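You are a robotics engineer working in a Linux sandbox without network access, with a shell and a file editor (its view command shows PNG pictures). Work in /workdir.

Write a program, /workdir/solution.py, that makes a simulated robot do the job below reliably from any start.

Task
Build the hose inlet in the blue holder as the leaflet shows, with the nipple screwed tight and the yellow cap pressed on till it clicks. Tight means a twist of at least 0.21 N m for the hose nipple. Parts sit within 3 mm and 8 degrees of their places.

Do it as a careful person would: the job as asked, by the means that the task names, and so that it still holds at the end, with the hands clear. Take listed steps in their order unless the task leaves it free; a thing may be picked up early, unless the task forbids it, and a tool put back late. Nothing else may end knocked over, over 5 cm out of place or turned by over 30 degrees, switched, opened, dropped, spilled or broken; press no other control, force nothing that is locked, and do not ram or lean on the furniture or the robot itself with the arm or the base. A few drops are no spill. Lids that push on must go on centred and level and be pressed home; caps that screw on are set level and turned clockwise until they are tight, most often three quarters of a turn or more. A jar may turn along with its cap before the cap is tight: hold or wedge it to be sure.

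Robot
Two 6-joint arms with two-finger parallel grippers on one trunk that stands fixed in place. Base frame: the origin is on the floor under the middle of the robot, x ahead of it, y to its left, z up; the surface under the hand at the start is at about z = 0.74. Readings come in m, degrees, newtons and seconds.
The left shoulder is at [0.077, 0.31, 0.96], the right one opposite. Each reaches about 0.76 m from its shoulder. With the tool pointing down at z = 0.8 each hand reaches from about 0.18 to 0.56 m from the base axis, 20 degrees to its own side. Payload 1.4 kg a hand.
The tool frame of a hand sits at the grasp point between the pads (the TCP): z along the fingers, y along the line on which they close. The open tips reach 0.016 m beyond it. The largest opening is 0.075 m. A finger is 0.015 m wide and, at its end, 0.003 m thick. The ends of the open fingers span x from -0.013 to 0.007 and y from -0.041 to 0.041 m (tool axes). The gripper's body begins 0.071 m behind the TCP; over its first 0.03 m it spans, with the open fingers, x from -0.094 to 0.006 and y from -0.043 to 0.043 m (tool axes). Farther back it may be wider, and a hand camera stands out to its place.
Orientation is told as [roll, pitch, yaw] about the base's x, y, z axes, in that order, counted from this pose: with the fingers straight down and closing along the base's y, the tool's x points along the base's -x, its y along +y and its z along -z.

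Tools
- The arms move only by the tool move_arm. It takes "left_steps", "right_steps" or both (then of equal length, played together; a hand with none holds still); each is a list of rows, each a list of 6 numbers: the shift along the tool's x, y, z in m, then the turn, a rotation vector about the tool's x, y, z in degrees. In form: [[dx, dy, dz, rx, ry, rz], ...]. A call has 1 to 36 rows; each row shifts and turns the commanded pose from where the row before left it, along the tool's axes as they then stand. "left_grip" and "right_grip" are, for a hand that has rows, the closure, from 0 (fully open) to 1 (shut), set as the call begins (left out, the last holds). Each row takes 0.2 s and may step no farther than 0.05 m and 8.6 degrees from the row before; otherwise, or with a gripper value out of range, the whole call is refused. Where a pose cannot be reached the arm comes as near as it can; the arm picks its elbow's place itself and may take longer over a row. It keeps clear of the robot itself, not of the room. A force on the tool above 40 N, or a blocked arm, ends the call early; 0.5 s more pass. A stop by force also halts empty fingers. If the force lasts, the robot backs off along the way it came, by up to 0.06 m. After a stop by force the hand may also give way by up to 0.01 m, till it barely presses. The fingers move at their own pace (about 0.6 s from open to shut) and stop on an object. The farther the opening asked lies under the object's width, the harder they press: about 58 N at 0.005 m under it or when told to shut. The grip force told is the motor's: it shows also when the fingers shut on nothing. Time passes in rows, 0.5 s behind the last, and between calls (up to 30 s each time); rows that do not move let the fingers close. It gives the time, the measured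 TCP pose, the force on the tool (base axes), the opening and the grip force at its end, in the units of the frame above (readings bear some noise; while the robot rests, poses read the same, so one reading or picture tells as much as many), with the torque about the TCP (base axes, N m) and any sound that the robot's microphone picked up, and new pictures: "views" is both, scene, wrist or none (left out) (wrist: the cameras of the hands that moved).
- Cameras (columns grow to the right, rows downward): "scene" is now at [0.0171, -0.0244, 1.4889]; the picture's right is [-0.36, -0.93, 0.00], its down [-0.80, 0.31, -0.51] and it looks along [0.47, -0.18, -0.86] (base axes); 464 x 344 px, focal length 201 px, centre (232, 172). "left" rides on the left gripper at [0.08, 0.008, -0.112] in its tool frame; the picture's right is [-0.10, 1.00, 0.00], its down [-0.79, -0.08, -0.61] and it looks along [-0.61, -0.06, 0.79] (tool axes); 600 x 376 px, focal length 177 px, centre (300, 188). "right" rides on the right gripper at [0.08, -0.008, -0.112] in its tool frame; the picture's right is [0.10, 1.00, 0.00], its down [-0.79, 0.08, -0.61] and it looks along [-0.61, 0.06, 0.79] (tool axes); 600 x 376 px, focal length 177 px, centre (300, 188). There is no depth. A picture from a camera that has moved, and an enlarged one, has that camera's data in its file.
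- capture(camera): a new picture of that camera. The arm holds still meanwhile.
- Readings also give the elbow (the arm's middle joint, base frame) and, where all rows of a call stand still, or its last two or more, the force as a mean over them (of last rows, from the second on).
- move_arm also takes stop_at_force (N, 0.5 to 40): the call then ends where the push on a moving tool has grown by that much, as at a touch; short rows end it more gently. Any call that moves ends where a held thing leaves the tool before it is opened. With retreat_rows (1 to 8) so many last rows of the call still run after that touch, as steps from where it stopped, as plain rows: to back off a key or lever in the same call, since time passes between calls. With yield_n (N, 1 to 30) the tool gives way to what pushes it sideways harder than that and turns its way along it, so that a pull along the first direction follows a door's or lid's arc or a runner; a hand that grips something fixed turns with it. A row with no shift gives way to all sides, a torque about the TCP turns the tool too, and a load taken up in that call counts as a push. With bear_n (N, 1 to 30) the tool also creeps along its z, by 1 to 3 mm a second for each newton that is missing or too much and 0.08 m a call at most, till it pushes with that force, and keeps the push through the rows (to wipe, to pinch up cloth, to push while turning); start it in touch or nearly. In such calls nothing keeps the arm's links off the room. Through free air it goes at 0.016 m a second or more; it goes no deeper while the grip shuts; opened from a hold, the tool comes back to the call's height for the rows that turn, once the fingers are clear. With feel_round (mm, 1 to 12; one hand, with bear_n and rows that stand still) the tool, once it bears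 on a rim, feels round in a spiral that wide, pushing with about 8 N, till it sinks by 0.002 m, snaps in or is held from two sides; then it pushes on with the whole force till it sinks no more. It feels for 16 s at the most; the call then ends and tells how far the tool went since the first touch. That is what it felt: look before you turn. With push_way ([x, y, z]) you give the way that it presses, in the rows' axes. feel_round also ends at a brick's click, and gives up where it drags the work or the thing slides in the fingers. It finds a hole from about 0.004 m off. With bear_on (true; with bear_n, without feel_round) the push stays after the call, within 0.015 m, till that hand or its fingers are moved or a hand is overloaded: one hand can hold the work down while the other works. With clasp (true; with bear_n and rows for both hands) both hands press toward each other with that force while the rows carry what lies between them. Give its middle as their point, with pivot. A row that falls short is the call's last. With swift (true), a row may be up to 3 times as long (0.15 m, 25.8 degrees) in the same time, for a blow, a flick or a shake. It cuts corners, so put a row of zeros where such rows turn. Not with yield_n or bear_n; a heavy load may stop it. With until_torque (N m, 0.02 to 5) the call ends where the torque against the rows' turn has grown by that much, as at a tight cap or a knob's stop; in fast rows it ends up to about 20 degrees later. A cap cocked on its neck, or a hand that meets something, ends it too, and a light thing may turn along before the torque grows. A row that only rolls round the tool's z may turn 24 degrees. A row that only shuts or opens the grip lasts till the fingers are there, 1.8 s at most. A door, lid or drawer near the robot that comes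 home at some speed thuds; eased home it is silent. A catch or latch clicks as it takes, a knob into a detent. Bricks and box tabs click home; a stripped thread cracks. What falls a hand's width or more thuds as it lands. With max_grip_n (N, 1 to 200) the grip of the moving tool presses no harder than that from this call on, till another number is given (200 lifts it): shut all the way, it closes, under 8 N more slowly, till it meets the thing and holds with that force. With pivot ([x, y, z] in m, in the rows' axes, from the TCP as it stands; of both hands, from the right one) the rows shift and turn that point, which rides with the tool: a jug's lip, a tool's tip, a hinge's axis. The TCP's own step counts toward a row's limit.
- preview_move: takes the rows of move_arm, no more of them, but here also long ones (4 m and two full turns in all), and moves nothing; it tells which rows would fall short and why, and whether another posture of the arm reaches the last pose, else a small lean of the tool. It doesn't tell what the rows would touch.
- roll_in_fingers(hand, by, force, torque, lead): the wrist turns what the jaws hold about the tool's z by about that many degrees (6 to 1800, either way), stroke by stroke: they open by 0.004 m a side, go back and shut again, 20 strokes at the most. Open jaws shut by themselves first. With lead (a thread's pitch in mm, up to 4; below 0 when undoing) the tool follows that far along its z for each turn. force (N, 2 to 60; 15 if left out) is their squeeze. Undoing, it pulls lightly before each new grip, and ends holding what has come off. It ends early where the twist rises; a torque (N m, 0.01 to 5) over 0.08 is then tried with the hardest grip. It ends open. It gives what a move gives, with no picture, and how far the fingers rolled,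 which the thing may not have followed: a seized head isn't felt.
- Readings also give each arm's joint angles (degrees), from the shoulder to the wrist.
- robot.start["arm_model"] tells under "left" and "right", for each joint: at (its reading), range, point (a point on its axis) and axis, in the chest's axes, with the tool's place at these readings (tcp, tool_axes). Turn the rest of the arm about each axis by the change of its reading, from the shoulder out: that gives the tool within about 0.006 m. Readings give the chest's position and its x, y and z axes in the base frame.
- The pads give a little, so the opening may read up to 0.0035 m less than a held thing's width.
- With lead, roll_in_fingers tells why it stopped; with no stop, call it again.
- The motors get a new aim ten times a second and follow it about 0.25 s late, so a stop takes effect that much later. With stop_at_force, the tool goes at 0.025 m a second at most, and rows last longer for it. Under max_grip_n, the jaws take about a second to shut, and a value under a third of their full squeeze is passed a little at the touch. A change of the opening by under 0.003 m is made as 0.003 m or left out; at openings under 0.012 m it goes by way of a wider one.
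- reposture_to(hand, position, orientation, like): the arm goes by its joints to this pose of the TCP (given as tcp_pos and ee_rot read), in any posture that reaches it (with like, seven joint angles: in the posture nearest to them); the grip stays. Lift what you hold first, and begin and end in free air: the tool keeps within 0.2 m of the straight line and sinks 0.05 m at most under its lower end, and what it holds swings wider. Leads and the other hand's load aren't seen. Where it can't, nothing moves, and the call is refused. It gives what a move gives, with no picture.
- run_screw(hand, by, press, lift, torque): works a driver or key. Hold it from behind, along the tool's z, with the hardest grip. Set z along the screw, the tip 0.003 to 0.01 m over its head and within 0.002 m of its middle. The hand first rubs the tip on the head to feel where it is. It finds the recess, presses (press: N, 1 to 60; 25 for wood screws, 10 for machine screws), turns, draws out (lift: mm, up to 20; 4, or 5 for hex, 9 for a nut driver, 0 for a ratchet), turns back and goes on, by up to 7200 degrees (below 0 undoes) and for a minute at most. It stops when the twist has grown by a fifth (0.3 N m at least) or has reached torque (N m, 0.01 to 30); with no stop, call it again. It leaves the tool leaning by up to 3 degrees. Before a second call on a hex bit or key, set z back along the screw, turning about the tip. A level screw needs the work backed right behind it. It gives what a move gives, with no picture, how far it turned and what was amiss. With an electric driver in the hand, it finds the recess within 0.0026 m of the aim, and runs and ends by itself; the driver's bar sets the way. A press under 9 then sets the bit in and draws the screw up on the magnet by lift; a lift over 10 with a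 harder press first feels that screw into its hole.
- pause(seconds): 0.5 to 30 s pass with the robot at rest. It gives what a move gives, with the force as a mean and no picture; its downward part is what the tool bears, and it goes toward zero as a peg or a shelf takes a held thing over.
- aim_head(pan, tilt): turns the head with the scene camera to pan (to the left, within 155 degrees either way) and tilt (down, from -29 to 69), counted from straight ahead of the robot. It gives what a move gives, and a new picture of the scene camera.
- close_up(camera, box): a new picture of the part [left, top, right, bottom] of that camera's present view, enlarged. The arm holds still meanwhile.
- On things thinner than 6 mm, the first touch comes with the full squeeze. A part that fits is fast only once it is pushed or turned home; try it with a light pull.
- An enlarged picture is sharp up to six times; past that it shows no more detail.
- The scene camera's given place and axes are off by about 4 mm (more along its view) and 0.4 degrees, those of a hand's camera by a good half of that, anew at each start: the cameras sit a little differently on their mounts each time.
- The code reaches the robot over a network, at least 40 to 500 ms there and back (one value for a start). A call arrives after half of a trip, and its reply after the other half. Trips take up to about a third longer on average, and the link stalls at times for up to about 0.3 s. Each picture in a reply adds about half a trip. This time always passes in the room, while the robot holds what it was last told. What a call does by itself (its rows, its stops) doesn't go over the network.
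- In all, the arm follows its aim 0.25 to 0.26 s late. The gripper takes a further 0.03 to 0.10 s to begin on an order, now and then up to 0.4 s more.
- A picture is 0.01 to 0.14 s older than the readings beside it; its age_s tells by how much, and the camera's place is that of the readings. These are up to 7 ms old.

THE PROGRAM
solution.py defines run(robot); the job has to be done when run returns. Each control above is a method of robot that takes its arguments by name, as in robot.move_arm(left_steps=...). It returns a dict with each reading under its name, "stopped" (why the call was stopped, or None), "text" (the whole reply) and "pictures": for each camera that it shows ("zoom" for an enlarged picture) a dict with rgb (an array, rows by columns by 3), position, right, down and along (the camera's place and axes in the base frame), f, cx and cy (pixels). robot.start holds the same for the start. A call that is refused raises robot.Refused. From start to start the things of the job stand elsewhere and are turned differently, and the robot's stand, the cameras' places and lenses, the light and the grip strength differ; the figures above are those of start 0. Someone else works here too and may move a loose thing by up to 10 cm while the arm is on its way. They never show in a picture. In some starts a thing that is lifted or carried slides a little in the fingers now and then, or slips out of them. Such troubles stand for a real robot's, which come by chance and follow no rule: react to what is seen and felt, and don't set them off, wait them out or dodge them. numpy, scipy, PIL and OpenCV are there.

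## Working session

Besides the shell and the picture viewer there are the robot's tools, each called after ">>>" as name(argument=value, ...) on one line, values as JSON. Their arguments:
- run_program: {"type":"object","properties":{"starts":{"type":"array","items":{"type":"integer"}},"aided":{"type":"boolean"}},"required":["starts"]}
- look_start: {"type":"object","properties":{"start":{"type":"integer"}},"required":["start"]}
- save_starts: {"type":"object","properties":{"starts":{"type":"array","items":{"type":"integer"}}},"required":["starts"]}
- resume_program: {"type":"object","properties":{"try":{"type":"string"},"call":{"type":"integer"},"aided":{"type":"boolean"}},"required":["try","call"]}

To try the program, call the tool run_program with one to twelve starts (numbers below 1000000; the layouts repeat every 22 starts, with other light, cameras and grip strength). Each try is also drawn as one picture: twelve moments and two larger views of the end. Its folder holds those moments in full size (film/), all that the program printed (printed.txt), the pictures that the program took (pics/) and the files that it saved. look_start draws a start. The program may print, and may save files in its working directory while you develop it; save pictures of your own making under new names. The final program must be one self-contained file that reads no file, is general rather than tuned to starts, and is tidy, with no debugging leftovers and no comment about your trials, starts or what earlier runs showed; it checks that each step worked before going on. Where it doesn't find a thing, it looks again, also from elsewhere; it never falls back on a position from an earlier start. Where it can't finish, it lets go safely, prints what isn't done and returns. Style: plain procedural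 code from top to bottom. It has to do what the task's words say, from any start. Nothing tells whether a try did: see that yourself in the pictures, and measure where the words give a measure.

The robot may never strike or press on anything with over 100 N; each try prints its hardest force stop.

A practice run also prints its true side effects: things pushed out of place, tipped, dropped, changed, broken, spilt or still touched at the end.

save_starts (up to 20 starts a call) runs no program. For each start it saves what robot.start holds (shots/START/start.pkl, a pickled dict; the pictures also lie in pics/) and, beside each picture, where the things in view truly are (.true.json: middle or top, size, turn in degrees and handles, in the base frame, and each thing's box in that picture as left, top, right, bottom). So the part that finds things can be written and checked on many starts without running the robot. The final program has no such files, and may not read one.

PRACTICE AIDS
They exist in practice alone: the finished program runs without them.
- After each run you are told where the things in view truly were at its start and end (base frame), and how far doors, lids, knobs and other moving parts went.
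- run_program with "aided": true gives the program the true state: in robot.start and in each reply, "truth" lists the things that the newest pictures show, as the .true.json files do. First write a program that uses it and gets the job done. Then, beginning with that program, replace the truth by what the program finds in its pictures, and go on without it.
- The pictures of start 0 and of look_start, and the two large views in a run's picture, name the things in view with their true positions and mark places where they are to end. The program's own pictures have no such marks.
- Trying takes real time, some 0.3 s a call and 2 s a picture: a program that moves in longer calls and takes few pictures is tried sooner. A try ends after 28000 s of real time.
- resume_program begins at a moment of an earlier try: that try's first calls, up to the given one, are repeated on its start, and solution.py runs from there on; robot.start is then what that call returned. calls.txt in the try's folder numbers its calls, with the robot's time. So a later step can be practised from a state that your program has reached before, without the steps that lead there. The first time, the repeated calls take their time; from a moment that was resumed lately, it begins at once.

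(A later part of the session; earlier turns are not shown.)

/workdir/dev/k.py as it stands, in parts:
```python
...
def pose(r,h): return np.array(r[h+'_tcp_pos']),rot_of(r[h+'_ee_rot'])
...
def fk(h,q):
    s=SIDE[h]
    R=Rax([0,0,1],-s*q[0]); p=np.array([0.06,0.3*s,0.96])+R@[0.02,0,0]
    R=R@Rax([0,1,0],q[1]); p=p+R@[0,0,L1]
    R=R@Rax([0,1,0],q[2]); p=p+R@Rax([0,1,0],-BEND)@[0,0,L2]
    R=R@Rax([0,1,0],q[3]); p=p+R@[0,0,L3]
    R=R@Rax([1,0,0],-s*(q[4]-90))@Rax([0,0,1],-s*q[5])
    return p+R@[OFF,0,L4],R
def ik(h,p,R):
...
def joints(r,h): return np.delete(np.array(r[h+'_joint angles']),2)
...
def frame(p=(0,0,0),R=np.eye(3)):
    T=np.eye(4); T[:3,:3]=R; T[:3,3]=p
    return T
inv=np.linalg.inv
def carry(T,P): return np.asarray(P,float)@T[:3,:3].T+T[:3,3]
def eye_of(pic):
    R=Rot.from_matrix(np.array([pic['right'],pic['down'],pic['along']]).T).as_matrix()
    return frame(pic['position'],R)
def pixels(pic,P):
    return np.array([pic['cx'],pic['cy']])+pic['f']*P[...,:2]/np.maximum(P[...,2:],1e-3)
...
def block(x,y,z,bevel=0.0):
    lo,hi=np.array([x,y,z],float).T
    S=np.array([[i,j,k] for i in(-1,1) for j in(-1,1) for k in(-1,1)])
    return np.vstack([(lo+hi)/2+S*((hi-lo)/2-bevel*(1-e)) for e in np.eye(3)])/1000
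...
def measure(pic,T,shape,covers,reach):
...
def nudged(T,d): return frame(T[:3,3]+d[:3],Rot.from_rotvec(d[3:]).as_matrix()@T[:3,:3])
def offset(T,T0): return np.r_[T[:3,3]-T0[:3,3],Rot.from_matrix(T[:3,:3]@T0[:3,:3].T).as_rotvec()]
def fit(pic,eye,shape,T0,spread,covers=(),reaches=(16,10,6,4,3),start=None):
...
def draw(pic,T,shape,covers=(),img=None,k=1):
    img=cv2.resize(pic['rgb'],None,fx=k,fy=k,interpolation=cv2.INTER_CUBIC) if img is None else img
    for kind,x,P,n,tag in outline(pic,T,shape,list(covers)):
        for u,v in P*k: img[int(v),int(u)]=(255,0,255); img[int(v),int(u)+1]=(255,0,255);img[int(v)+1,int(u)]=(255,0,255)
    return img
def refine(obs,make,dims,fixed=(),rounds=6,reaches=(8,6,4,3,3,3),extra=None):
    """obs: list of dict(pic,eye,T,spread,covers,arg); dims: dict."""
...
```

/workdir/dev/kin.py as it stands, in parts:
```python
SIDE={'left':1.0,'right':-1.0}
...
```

```bash
cd /workdir; cat > dev/fit_finger.py <<'E'
from k import *
def finger(d,gap):
    sh=[]
    lv=[(d['z0'],0),(d['z1'],1),(d['z2'],2),(d['z3'],3),(d['z4'],4)]
    for s in(-1,1):
        sec=[np.array([[x,s*(y+gap*500),z] for x,y in((d[f'a{k}'],d[f'i{k}']),(d[f'a{k}'],d[f'o{k}']),(d[f'b{k}'],d[f'i{k}']),(d[f'b{k}'],d[f'i{k}']+1.5))])/1000 for z,k in lv]
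        sh+= [np.vstack(p) for p in zip(sec,sec[1:])]
    return [('finger',sh,[block((-90,20),(-90,90),(-90,-40))])]
D=dict(z0=16,z1=12,z2=-5,z3=-25,z4=-50,a0=3,a1=3,a2=4,a3=5,a4=6,b0=-3,b1=-5,b2=-13,b3=-26,b4=-55,i0=0,i1=0,i2=0,i3=0.5,i4=2,o0=1.5,o1=3,o2=7,o3=17,o4=29)
if __name__=='__main__':
    obs=[]
    def add(pic,r,h):
        C=inv(frame(*pose(r,h)))@eye_of(pic)
        obs.append(dict(pic=pic,eye=C,T0=np.eye(4),spread=(2,2,2,.25,.25,.25),covers=[],arg=(r[h+'_finger_gap'],),h=h))
    for run in ['007_start1']+[f'008_start{s}' for s in (1,2,6,8)]:
        L=pickle.load(open(f'runs/{run}/log.pkl','rb')); r=None
        for i,(n,k,x) in enumerate(L):
            if n=='move_arm': r=x
            if n=='close_up' and k['box']==[200,120,400,245]:
                if run[:3]=='008' and L[i-1][0]!='move_arm': continue
                add(x['pictures']['zoom'],r,k['camera'])
    print(len(obs))
    D=refine(obs,finger,D,fixed=('z0','z1','z3','z4','i0'),reaches=(24,16,12,8,6,4,4,3))
    for o in obs: print(o['h'],o['arg'],(offset(o['T'],np.eye(4))*[1e3,1e3,1e3,57.3,57.3,57.3]).round(2))
    ims=[draw(o['pic'],inv(o['eye'])@o['T'],finger(D,*o['arg'])) for o in [obs[i] for i in (0,2,4,6,8,13)]]
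    cv2.imwrite('/tmp/m.png',np.vstack([np.hstack(ims[:3]),np.hstack(ims[3:])])[...,::-1])
E
python3 dev/fit_finger.py
```

```text
20
z2=-9.68(0.58) a0=6.56(0.41) a1=7.03(0.49) a2=6.43(0.50) a3=5.77(0.64) a4=6.00(2.00) b0=-3.39(0.77) b1=-8.00(0.63) b2=-20.22(1.28) b3=-26.00(2.00) b4=-55.00(2.00) i1=-0.11(0.08) i2=-0.11(0.12) i3=0.50(2.00) i4=2.00(2.00) o0=2.77(0.18) o1=3.23(0.23) o2=7.50(0.19) o3=14.40(0.56) o4=29.00(2.00)
q [0.9  1.   0.54 0.58 0.92 0.89 0.96 0.96 0.98 0.98 0.71 0.96 0.96 0.94 0.97 0.96 0.91 0.94 0.9  0.95] res [0.32 0.32 0.54 0.51 0.13 0.32 0.17 0.19 0.2  0.19 0.5  0.18 0.17 0.3  0.16 0.17 0.24 0.29 0.25 0.23]
left (0.0749,) [ 4.03 -1.38 -4.35  0.02  0.02  0.03]
left (0.0502,) [ 3.59 -1.73 -4.16  0.08  0.11 -0.04]
left (0.0258,) [ 2.2  -1.41 -0.54 -0.12 -0.04  0.01]
left (0.0179,) [ 1.79 -1.38 -0.13  0.03 -0.04  0.05]
left (0.0,) [-1.47 -2.16 -0.03 -0.01 -0.03 -0.  ]
left (0.0749,) [ 3.9  -1.53 -4.19  0.03  0.02  0.03]
right (0.0749,) [-1.66  0.88  3.13  0.06 -0.01 -0.02]
right (0.0502,) [-2.39  1.47  3.23  0.1   0.08 -0.02]
right (0.0258,) [-1.15  1.18  0.91  0.15  0.08  0.03]
right (0.0179,) [-0.81  1.02  0.13  0.12  0.07 -0.01]
right (0.0,) [-1.93  1.1  -0.54 -0.07 -0.04  0.02]
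right (0.0749,) [-1.9   1.02  3.    0.06 -0.01 -0.01]
right (0.0749,) [-1.56  1.77  2.86  0.08 -0.02 -0.04]
left (0.0749,) [ 3.62 -1.06 -4.51  0.04  0.04  0.01]
right (0.075,) [-0.85  1.6  -0.15  0.2   0.01 -0.12]
left (0.075,) [-1.46  1.46 -3.71 -0.06 -0.03  0.06]
right (0.075,) [ 0.36 -0.62  3.78  0.02 -0.01  0.  ]
left (0.075,) [-0.66 -1.94 -1.75 -0.1   0.01  0.06]
right (0.0749,) [-2.11 -2.88  1.82 -0.06 -0.08  0.06]
left (0.0749,) [-1.15  0.62 -2.64 -0.12 -0.04  0.08]
```

View /tmp/m.png

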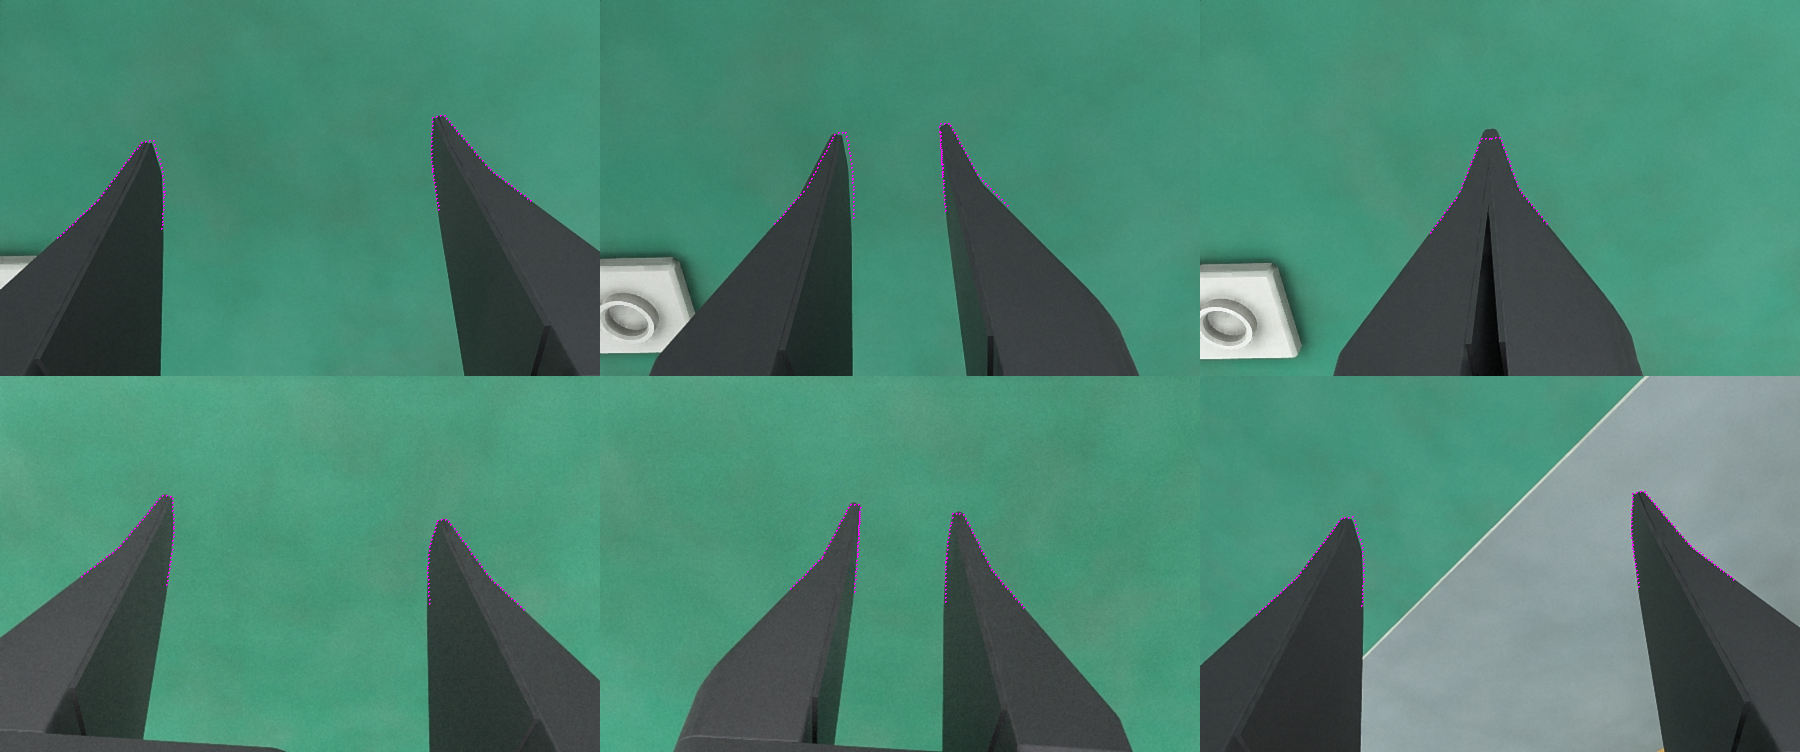

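```bash
cd /workdir; cat >> dev/vis.py <<'E'
def bundle(groups,make,dims,fixed=(),reaches=(8,6,4,3,3,3),dsig=2.0):
    """groups: list of dict(T0,spread,views=[dict(pic,eye,covers,arg)])"""
    names=[k for k in dims if k not in fixed]; d0=dict(dims); dims=dict(dims)
    for reach in reaches:
      for g in groups:
        g.setdefault('T',g['T0'])
        for o in g['views']:
            E=inv(o['eye']); o['m']=measure(o['pic'],E@g['T'],make(dims,*o.get('arg',())),[pixels(o['pic'],carry(E,V)) for V in o['covers']],reach)
      for sc in (reach/2,reach/4):
        A=np.zeros((len(names),len(names))); b=np.zeros(len(names))
        for g in groups:
            T=g['T']
            def pts(dd):
                out=[]
                for o in g['views']:
                    sh=make(dd,*o.get('arg',()))
                    out.append(np.vstack([sh[gi][1][si][i]*(1-w)+sh[gi][1][si][j]*w for gi,si,i,j,w in o['m'][4]]))
                return out
            def res(Xs,T): return np.concatenate([(pixels(o['pic'],carry(inv(o['eye'])@T,X))*o['m'][1]).sum(1) for o,X in zip(g['views'],Xs)])
            X0=pts(dims); r0=res(X0,T); miss=np.concatenate([o['m'][2] for o in g['views']])-r0; W=np.concatenate([o['m'][3] for o in g['views']])
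            Jd=np.array([(res(pts({**dims,k:dims[k]+.01}),T)-r0)/.01 for k in names]).T
            Jp=np.array([(res(X0,nudged(T,e*1e-5))-r0)/1e-5 for e in np.eye(6)]).T
            w=W/(1+(miss/sc)**2)**2/(4*sc**2)
            sp=g['spread']; prior=np.diag(1/np.r_[np.array(sp[:3])/1000,np.radians(sp[3:])]**2)
            Hpp=Jp.T@(Jp*w[:,None])+prior; Hdp=Jd.T@(Jp*w[:,None]); gp=Jp.T@(w*miss)-prior@offset(T,g['T0'])
            A+=Jd.T@(Jd*w[:,None])-Hdp@np.linalg.solve(Hpp,Hdp.T); b+=Jd.T@(w*miss)-Hdp@np.linalg.solve(Hpp,gp)
            g['s']=(Hpp,Hdp,gp); g['q']=np.mean(W*(abs(miss)<1.5)); g['res']=np.median(abs(miss))
        A+=np.eye(len(names))/dsig**2; b-=np.array([dims[k]-d0[k] for k in names])/dsig**2
        st=np.linalg.solve(A,b)
        for k,s in zip(names,st): dims[k]+=s
        for g in groups:
            Hpp,Hdp,gp=g['s']; g['T']=nudged(g['T'],np.linalg.solve(Hpp,gp-Hdp.T@st))
    sd=np.sqrt(np.diag(inv(A)))
    print(' '.join(f'{k}={dims[k]:.2f}({s:.2f})' for k,s in zip(names,sd)))
    print('q',np.round([g['q'] for g in groups],2),'res',np.round([g['res'] for g in groups],2))
    return dims
MMDEG=np.array([1e3,1e3,1e3,57.3,57.3,57.3])
E
cat dev/base.py dev/kin.py dev/vis.py > dev/k.py
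cat > dev/fit_finger.py <<'E'
from k import *
def finger(d,gap):
    sh=[]
    for s in(-1,1):
        sec=[np.array([[x,s*(y+gap*500),d[f'z{k}']] for x,y in((d[f'a{k}'],d[f'i{k}']),(d[f'a{k}'],d[f'o{k}']),(d[f'b{k}'],d[f'i{k}']),(d[f'b{k}'],d[f'i{k}']+1.5))])/1000 for k in range(5)]
        sh+= [np.vstack(p) for p in zip(sec,sec[1:])]
    return [('finger',sh,[block((-90,20),(-90,90),(-120,-66))])]
D=dict(z0=16,z1=12,z2=-9.7,z3=-25,z4=-50,a0=6.5,a1=6.5,a2=6.5,a3=6.5,a4=6.5,b0=-3,b1=-7,b2=-19,b3=-32,b4=-60,i0=0,i1=0,i2=0,i3=0.5,i4=2,o0=2,o1=3,o2=7.5,o3=15,o4=27)
if __name__=='__main__':
    G={}
    def add(key,pic,r,h):
        C=inv(frame(*pose(r,h)))@eye_of(pic)
        g=G.setdefault((key,h),dict(T0=np.eye(4),spread=(2,2,2,.25,.25,.25),views=[]))
        g['views'].append(dict(pic=pic,eye=g['views'][0]['eye'] if g['views'] else C,covers=[],arg=(r[h+'_finger_gap'],)))
    for run in ['007_start1']+[f'008_start{s}' for s in (2,6,8)]:
        L=pickle.load(open(f'runs/{run}/log.pkl','rb')); r=None
        for i,(n,k,x) in enumerate(L):
            if n=='move_arm': r=x
            if n=='close_up' and k['box']==[200,120,400,245]:
                if run[:3]=='008' and L[i-1][0]!='move_arm': continue
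                add(run,x['pictures']['zoom'],r,k['camera'])
    groups=list(G.values())
    D=bundle(groups,finger,D,fixed=('z0','z1','z3','z4','i0'),reaches=(24,24,16,12,8,6,4,4,3),dsig=3)
    for k,g in G.items(): print(k,(offset(g['T'],np.eye(4))*MMDEG).round(2))
    ims=[draw(o['pic'],inv(o['eye'])@g['T'],finger(D,*o['arg'])) for g in groups[:2] for o in g['views'][0:5:2]]
    cv2.imwrite('/tmp/m.png',np.vstack([np.hstack(ims[:3]),np.hstack(ims[3:])])[...,::-1])
    pickle.dump(D,open('dev/finger.pkl','wb'))
    for h in SIDE:
        out=[]
        for s in range(20):
            st=pickle.load(open(f'shots/{s}/start.pkl','rb')); pic=st['pictures'][h]
            C=inv(frame(*pose(st,h)))@eye_of(pic)
            T,q,_=fit(pic,C,finger(D,0.075),np.eye(4),(3,3,3,.25,.25,.25),(),(8,8,6,4,3,3))
            out.append([*(offset(T,np.eye(4))*MMDEG),q])
        out=np.array(out); print(h,out[:,6].round(1),'\n',out.mean(0),out.std(0), out[1])
E
python3 dev/fit_finger.py
```

```text
z2=-10.25(0.27) a0=7.05(0.59) a1=7.06(0.62) a2=6.90(0.60) a3=7.29(0.59) a4=7.14(0.60) b0=-2.98(0.76) b1=-8.86(0.65) b2=-27.41(0.65) b3=-40.88(0.95) b4=-60.02(3.00) i1=0.05(0.05) i2=0.66(0.06) i3=1.76(0.16) i4=2.06(2.95) o0=2.78(0.13) o1=3.57(0.17) o2=7.61(0.12) o3=13.32(0.14) o4=23.95(0.15)
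q [0.87 0.88 0.99 1.   0.97 0.99 0.96 0.99] res [0.34 0.28 0.17 0.12 0.18 0.2  0.19 0.15]
('007_start1', 'left') [ 3.72 -1.4  -5.11  0.28  0.08  0.02]
('007_start1', 'right') [-2.19  0.9   3.23  0.04  0.08  0.06]
('008_start2', 'right') [-1.33  1.6  -0.19  0.22  0.06 -0.06]
('008_start2', 'left') [-1.92  1.46 -3.81  0.02  0.02  0.07]
('008_start6', 'right') [-0.13 -0.61  3.84  0.01  0.09  0.06]
('008_start6', 'left') [-1.15 -1.94 -1.77 -0.09  0.01  0.06]
('008_start8', 'right') [-2.58 -2.89  1.82 -0.13 -0.12  0.05]
('008_start8', 'left') [-1.61  0.61 -2.73 -0.1  -0.05  0.11]
left [1.  1.  1.  1.  0.9 1.  0.9 1.  0.8 0.9 0.9 0.9 0.9 0.9 0.9 0.9 0.9 0.9 0.9 1. ] 
 [-1.1228 -0.1137 -2.0578 -0.0132 -0.004   0.0077  0.9187] [1.8186 1.5604 1.6489 0.0683 0.0199 0.0406 0.0328] [ 2.8409 -1.3558 -3.9898  0.0768 -0.0052 -0.0266  0.953 ]
right [0.9 0.9 1.  0.9 0.9 0.9 0.9 0.9 0.9 0.8 0.9 1.  0.9 0.9 0.8 0.9 0.9 0.9 0.8 0.9] 
 [-1.1822  0.3088 -0.4738  0.023  -0.0135 -0.0104  0.9071] [1.7319 1.509  2.5622 0.0573 0.0196 0.0322 0.0383] [-2.0713  1.0183  2.3985  0.0036 -0.0085 -0.005   0.942 ]
```

View /tmp/m.png

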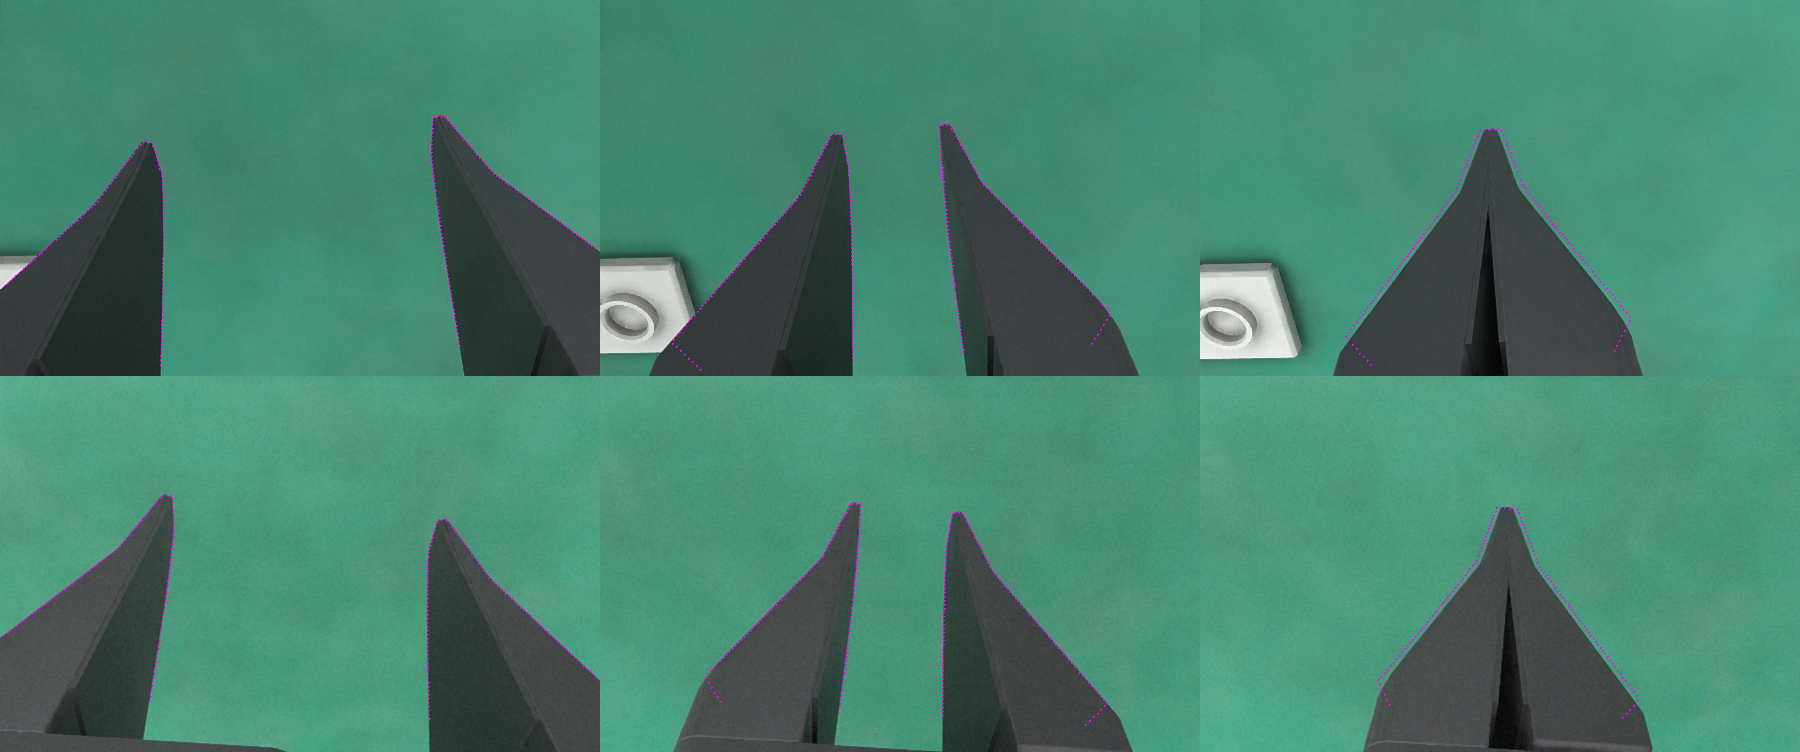

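```bash
cd /workdir; cat > /tmp/a.py <<'E'
import sys; sys.path.insert(0,'/workdir/dev')
import k
from k import *
from scipy.optimize import least_squares
D=[]
for s in (1,2,6,8):
    L=pickle.load(open(f'runs/008_start{s}/log.pkl','rb'))
    for n,a,r in L:
        if n=='move_arm':
            for h in SIDE:
                if h+'_steps' in a: D.append((h,joints(r,h),pose(r,h)[0]))
def res(x):
    k.L1,k.L2,k.L3,k.L4,k.OFF,k.BEND=x
    return np.concatenate([fk(h,q)[0]-p for h,q,p in D])
x=least_squares(res,[0.264,0.2522,0.074,0.166,0.044,13.75]).x; print(x.round(5).tolist(),res(x).std())
# lag of the joints behind the command
L=pickle.load(open('runs/003_start0/log.pkl','rb'))
p,R=pose(L[0][2],'right')
for n,a,r in L[1:]:
    if n=='move_arm':
        for row in a['right_steps']:
            p=p+R@row[:3]; R=R@Rot.from_rotvec(row[3:],degrees=True).as_matrix()
        print(r['t'],ik('right',*pose(r,'right')).round(2),(ik('right',p,R)-ik('right',*pose(r,'right'))).round(2))
E
python3 /tmp/a.py | awk 'NR==1||NR>8' | head -36
```

```text
[0.264, 0.25229, 0.07381, 0.16643, 0.04404, 13.74622] 0.00025914796463148416
11.4 [21.34 35.39 87.64 56.61 89.92 21.04] [-0.01  0.39 -0.25  0.21  0.08  0.29]
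12.2 [21.35 35.79 87.04 56.86 90.01 21.05] [-0.12  0.39 -0.31  0.23 -0.01  0.19]
13.0 [21.31 36.21 86.29 57.18 90.01 21.01] [-0.18  0.37 -0.22  0.17 -0.01  0.12]
13.8 [21.23 36.64 85.63 57.41 90.01 21.03] [-0.19  0.35 -0.23  0.2  -0.01  0.01]
14.5 [21.14 36.95 85.09 57.64 90.01 21.04] [-0.2   0.44 -0.37  0.24 -0.01 -0.1 ]
15.3 [21.1  37.29 84.54 57.73 89.96 20.99] [-0.26  0.51 -0.5   0.43  0.04 -0.15]
16.1 [20.95 37.95 83.47 58.26 90.01 20.85] [-0.2   0.26 -0.12  0.18 -0.01 -0.1 ]
16.9 [21.06 38.02 83.36 58.31 90.01 20.96] [-0.07  0.35 -0.27  0.24 -0.01  0.03]
17.7 [21.21 38.11 83.18 58.39 90.01 21.11] [ 0.03  0.42 -0.36  0.26 -0.01  0.14]
18.4 [21.44 38.14 83.1  58.32 89.96 21.24] [ 0.06  0.55 -0.55  0.44  0.04  0.26]
19.2 [21.76 38.48 82.61 58.6  90.02 21.56] [-0.01  0.38 -0.34  0.28 -0.02  0.19]
20.0 [22.06 38.68 82.27 58.73 90.02 21.86] [-0.06  0.34 -0.29  0.26 -0.02  0.14]
20.8 [22.35 38.77 82.02 58.89 90.02 22.15] [-0.1   0.41 -0.31  0.21 -0.02  0.1 ]
21.6 [22.27 38.76 82.03 59.08 89.94 22.07] [-0.02  0.29 -0.57  0.41  0.06  0.18]
22.4 [22.35 38.73 81.45 59.51 90.02 22.14] [-0.1   0.18 -0.23  0.36 -0.02  0.1 ]
23.2 [22.16 38.66 81.23 59.88 89.98 22.06] [ 0.08  0.13 -0.27  0.37  0.02  0.18]
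23.9 [22.25 38.7  81.14 60.17 90.   22.05] [-0.   -0.04 -0.43  0.47  0.    0.2 ]
24.7 [22.27 38.69 80.85 60.78 89.98 22.07] [-0.02 -0.16 -0.41  0.25  0.02  0.18]
25.5 [22.17 38.67 80.6  61.05 89.98 22.07] [ 0.08 -0.26 -0.42  0.37  0.02  0.18]
26.3 [22.31 38.14 81.1  60.85 89.96 22.11] [ 0.04 -0.15 -0.22  0.27  0.04  0.24]
27.1 [22.33 37.88 81.62 60.69 89.92 22.13] [ 0.12 -0.31 -0.04  0.16  0.08  0.32]
27.9 [22.58 37.6  82.1  60.52 90.02 22.38] [-0.02 -0.45  0.17  0.06 -0.02  0.18]
28.6 [22.54 37.06 82.91 60.21 89.92 22.34] [ 0.11 -0.32  0.04  0.09  0.08  0.31]
29.4 [22.72 36.67 83.64 59.79 89.96 22.52] [ 0.05 -0.34 -0.    0.25  0.04  0.25]
30.2 [22.92 36.3  84.16 59.72 89.92 22.72] [-0.05 -0.38  0.14  0.06  0.08  0.15]
31.0 [22.7  36.09 84.58 59.55 90.02 22.6 ] [-0.08 -0.34  0.    0.12 -0.02  0.02]
31.8 [22.66 36.   84.85 59.37 90.02 22.56] [-0.3  -0.42  0.01  0.19 -0.02 -0.2 ]
32.6 [22.44 35.85 85.   59.37 90.02 22.34] [-0.33 -0.44  0.13  0.08 -0.02 -0.23]
33.5 [22.13 35.7  85.17 59.35 90.02 22.03] [-0.28 -0.45  0.22  0.   -0.02 -0.18]
34.3 [21.82 35.34 85.71 59.05 89.96 21.72] [-0.23 -0.25 -0.05  0.2   0.04 -0.13]
35.0 [21.55 35.26 85.81 59.03 89.96 21.45] [-0.22 -0.33  0.11  0.12  0.04 -0.12]
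35.8 [21.56 35.3  85.87 58.83 90.   21.46] [-0.23 -0.23  0.3  -0.07  0.   -0.13]
36.6 [21.5  35.3  86.41 58.39 89.96 21.4 ] [-0.17 -0.1   0.02 -0.02  0.04 -0.07]
37.4 [21.45 35.2  86.86 57.8  89.94 21.35] [-0.11  0.14 -0.19  0.18  0.06 -0.01]
38.2 [21.47 35.32 86.78 57.58 90.02 21.37] [-0.14  0.17  0.14  0.01 -0.02 -0.04]
```

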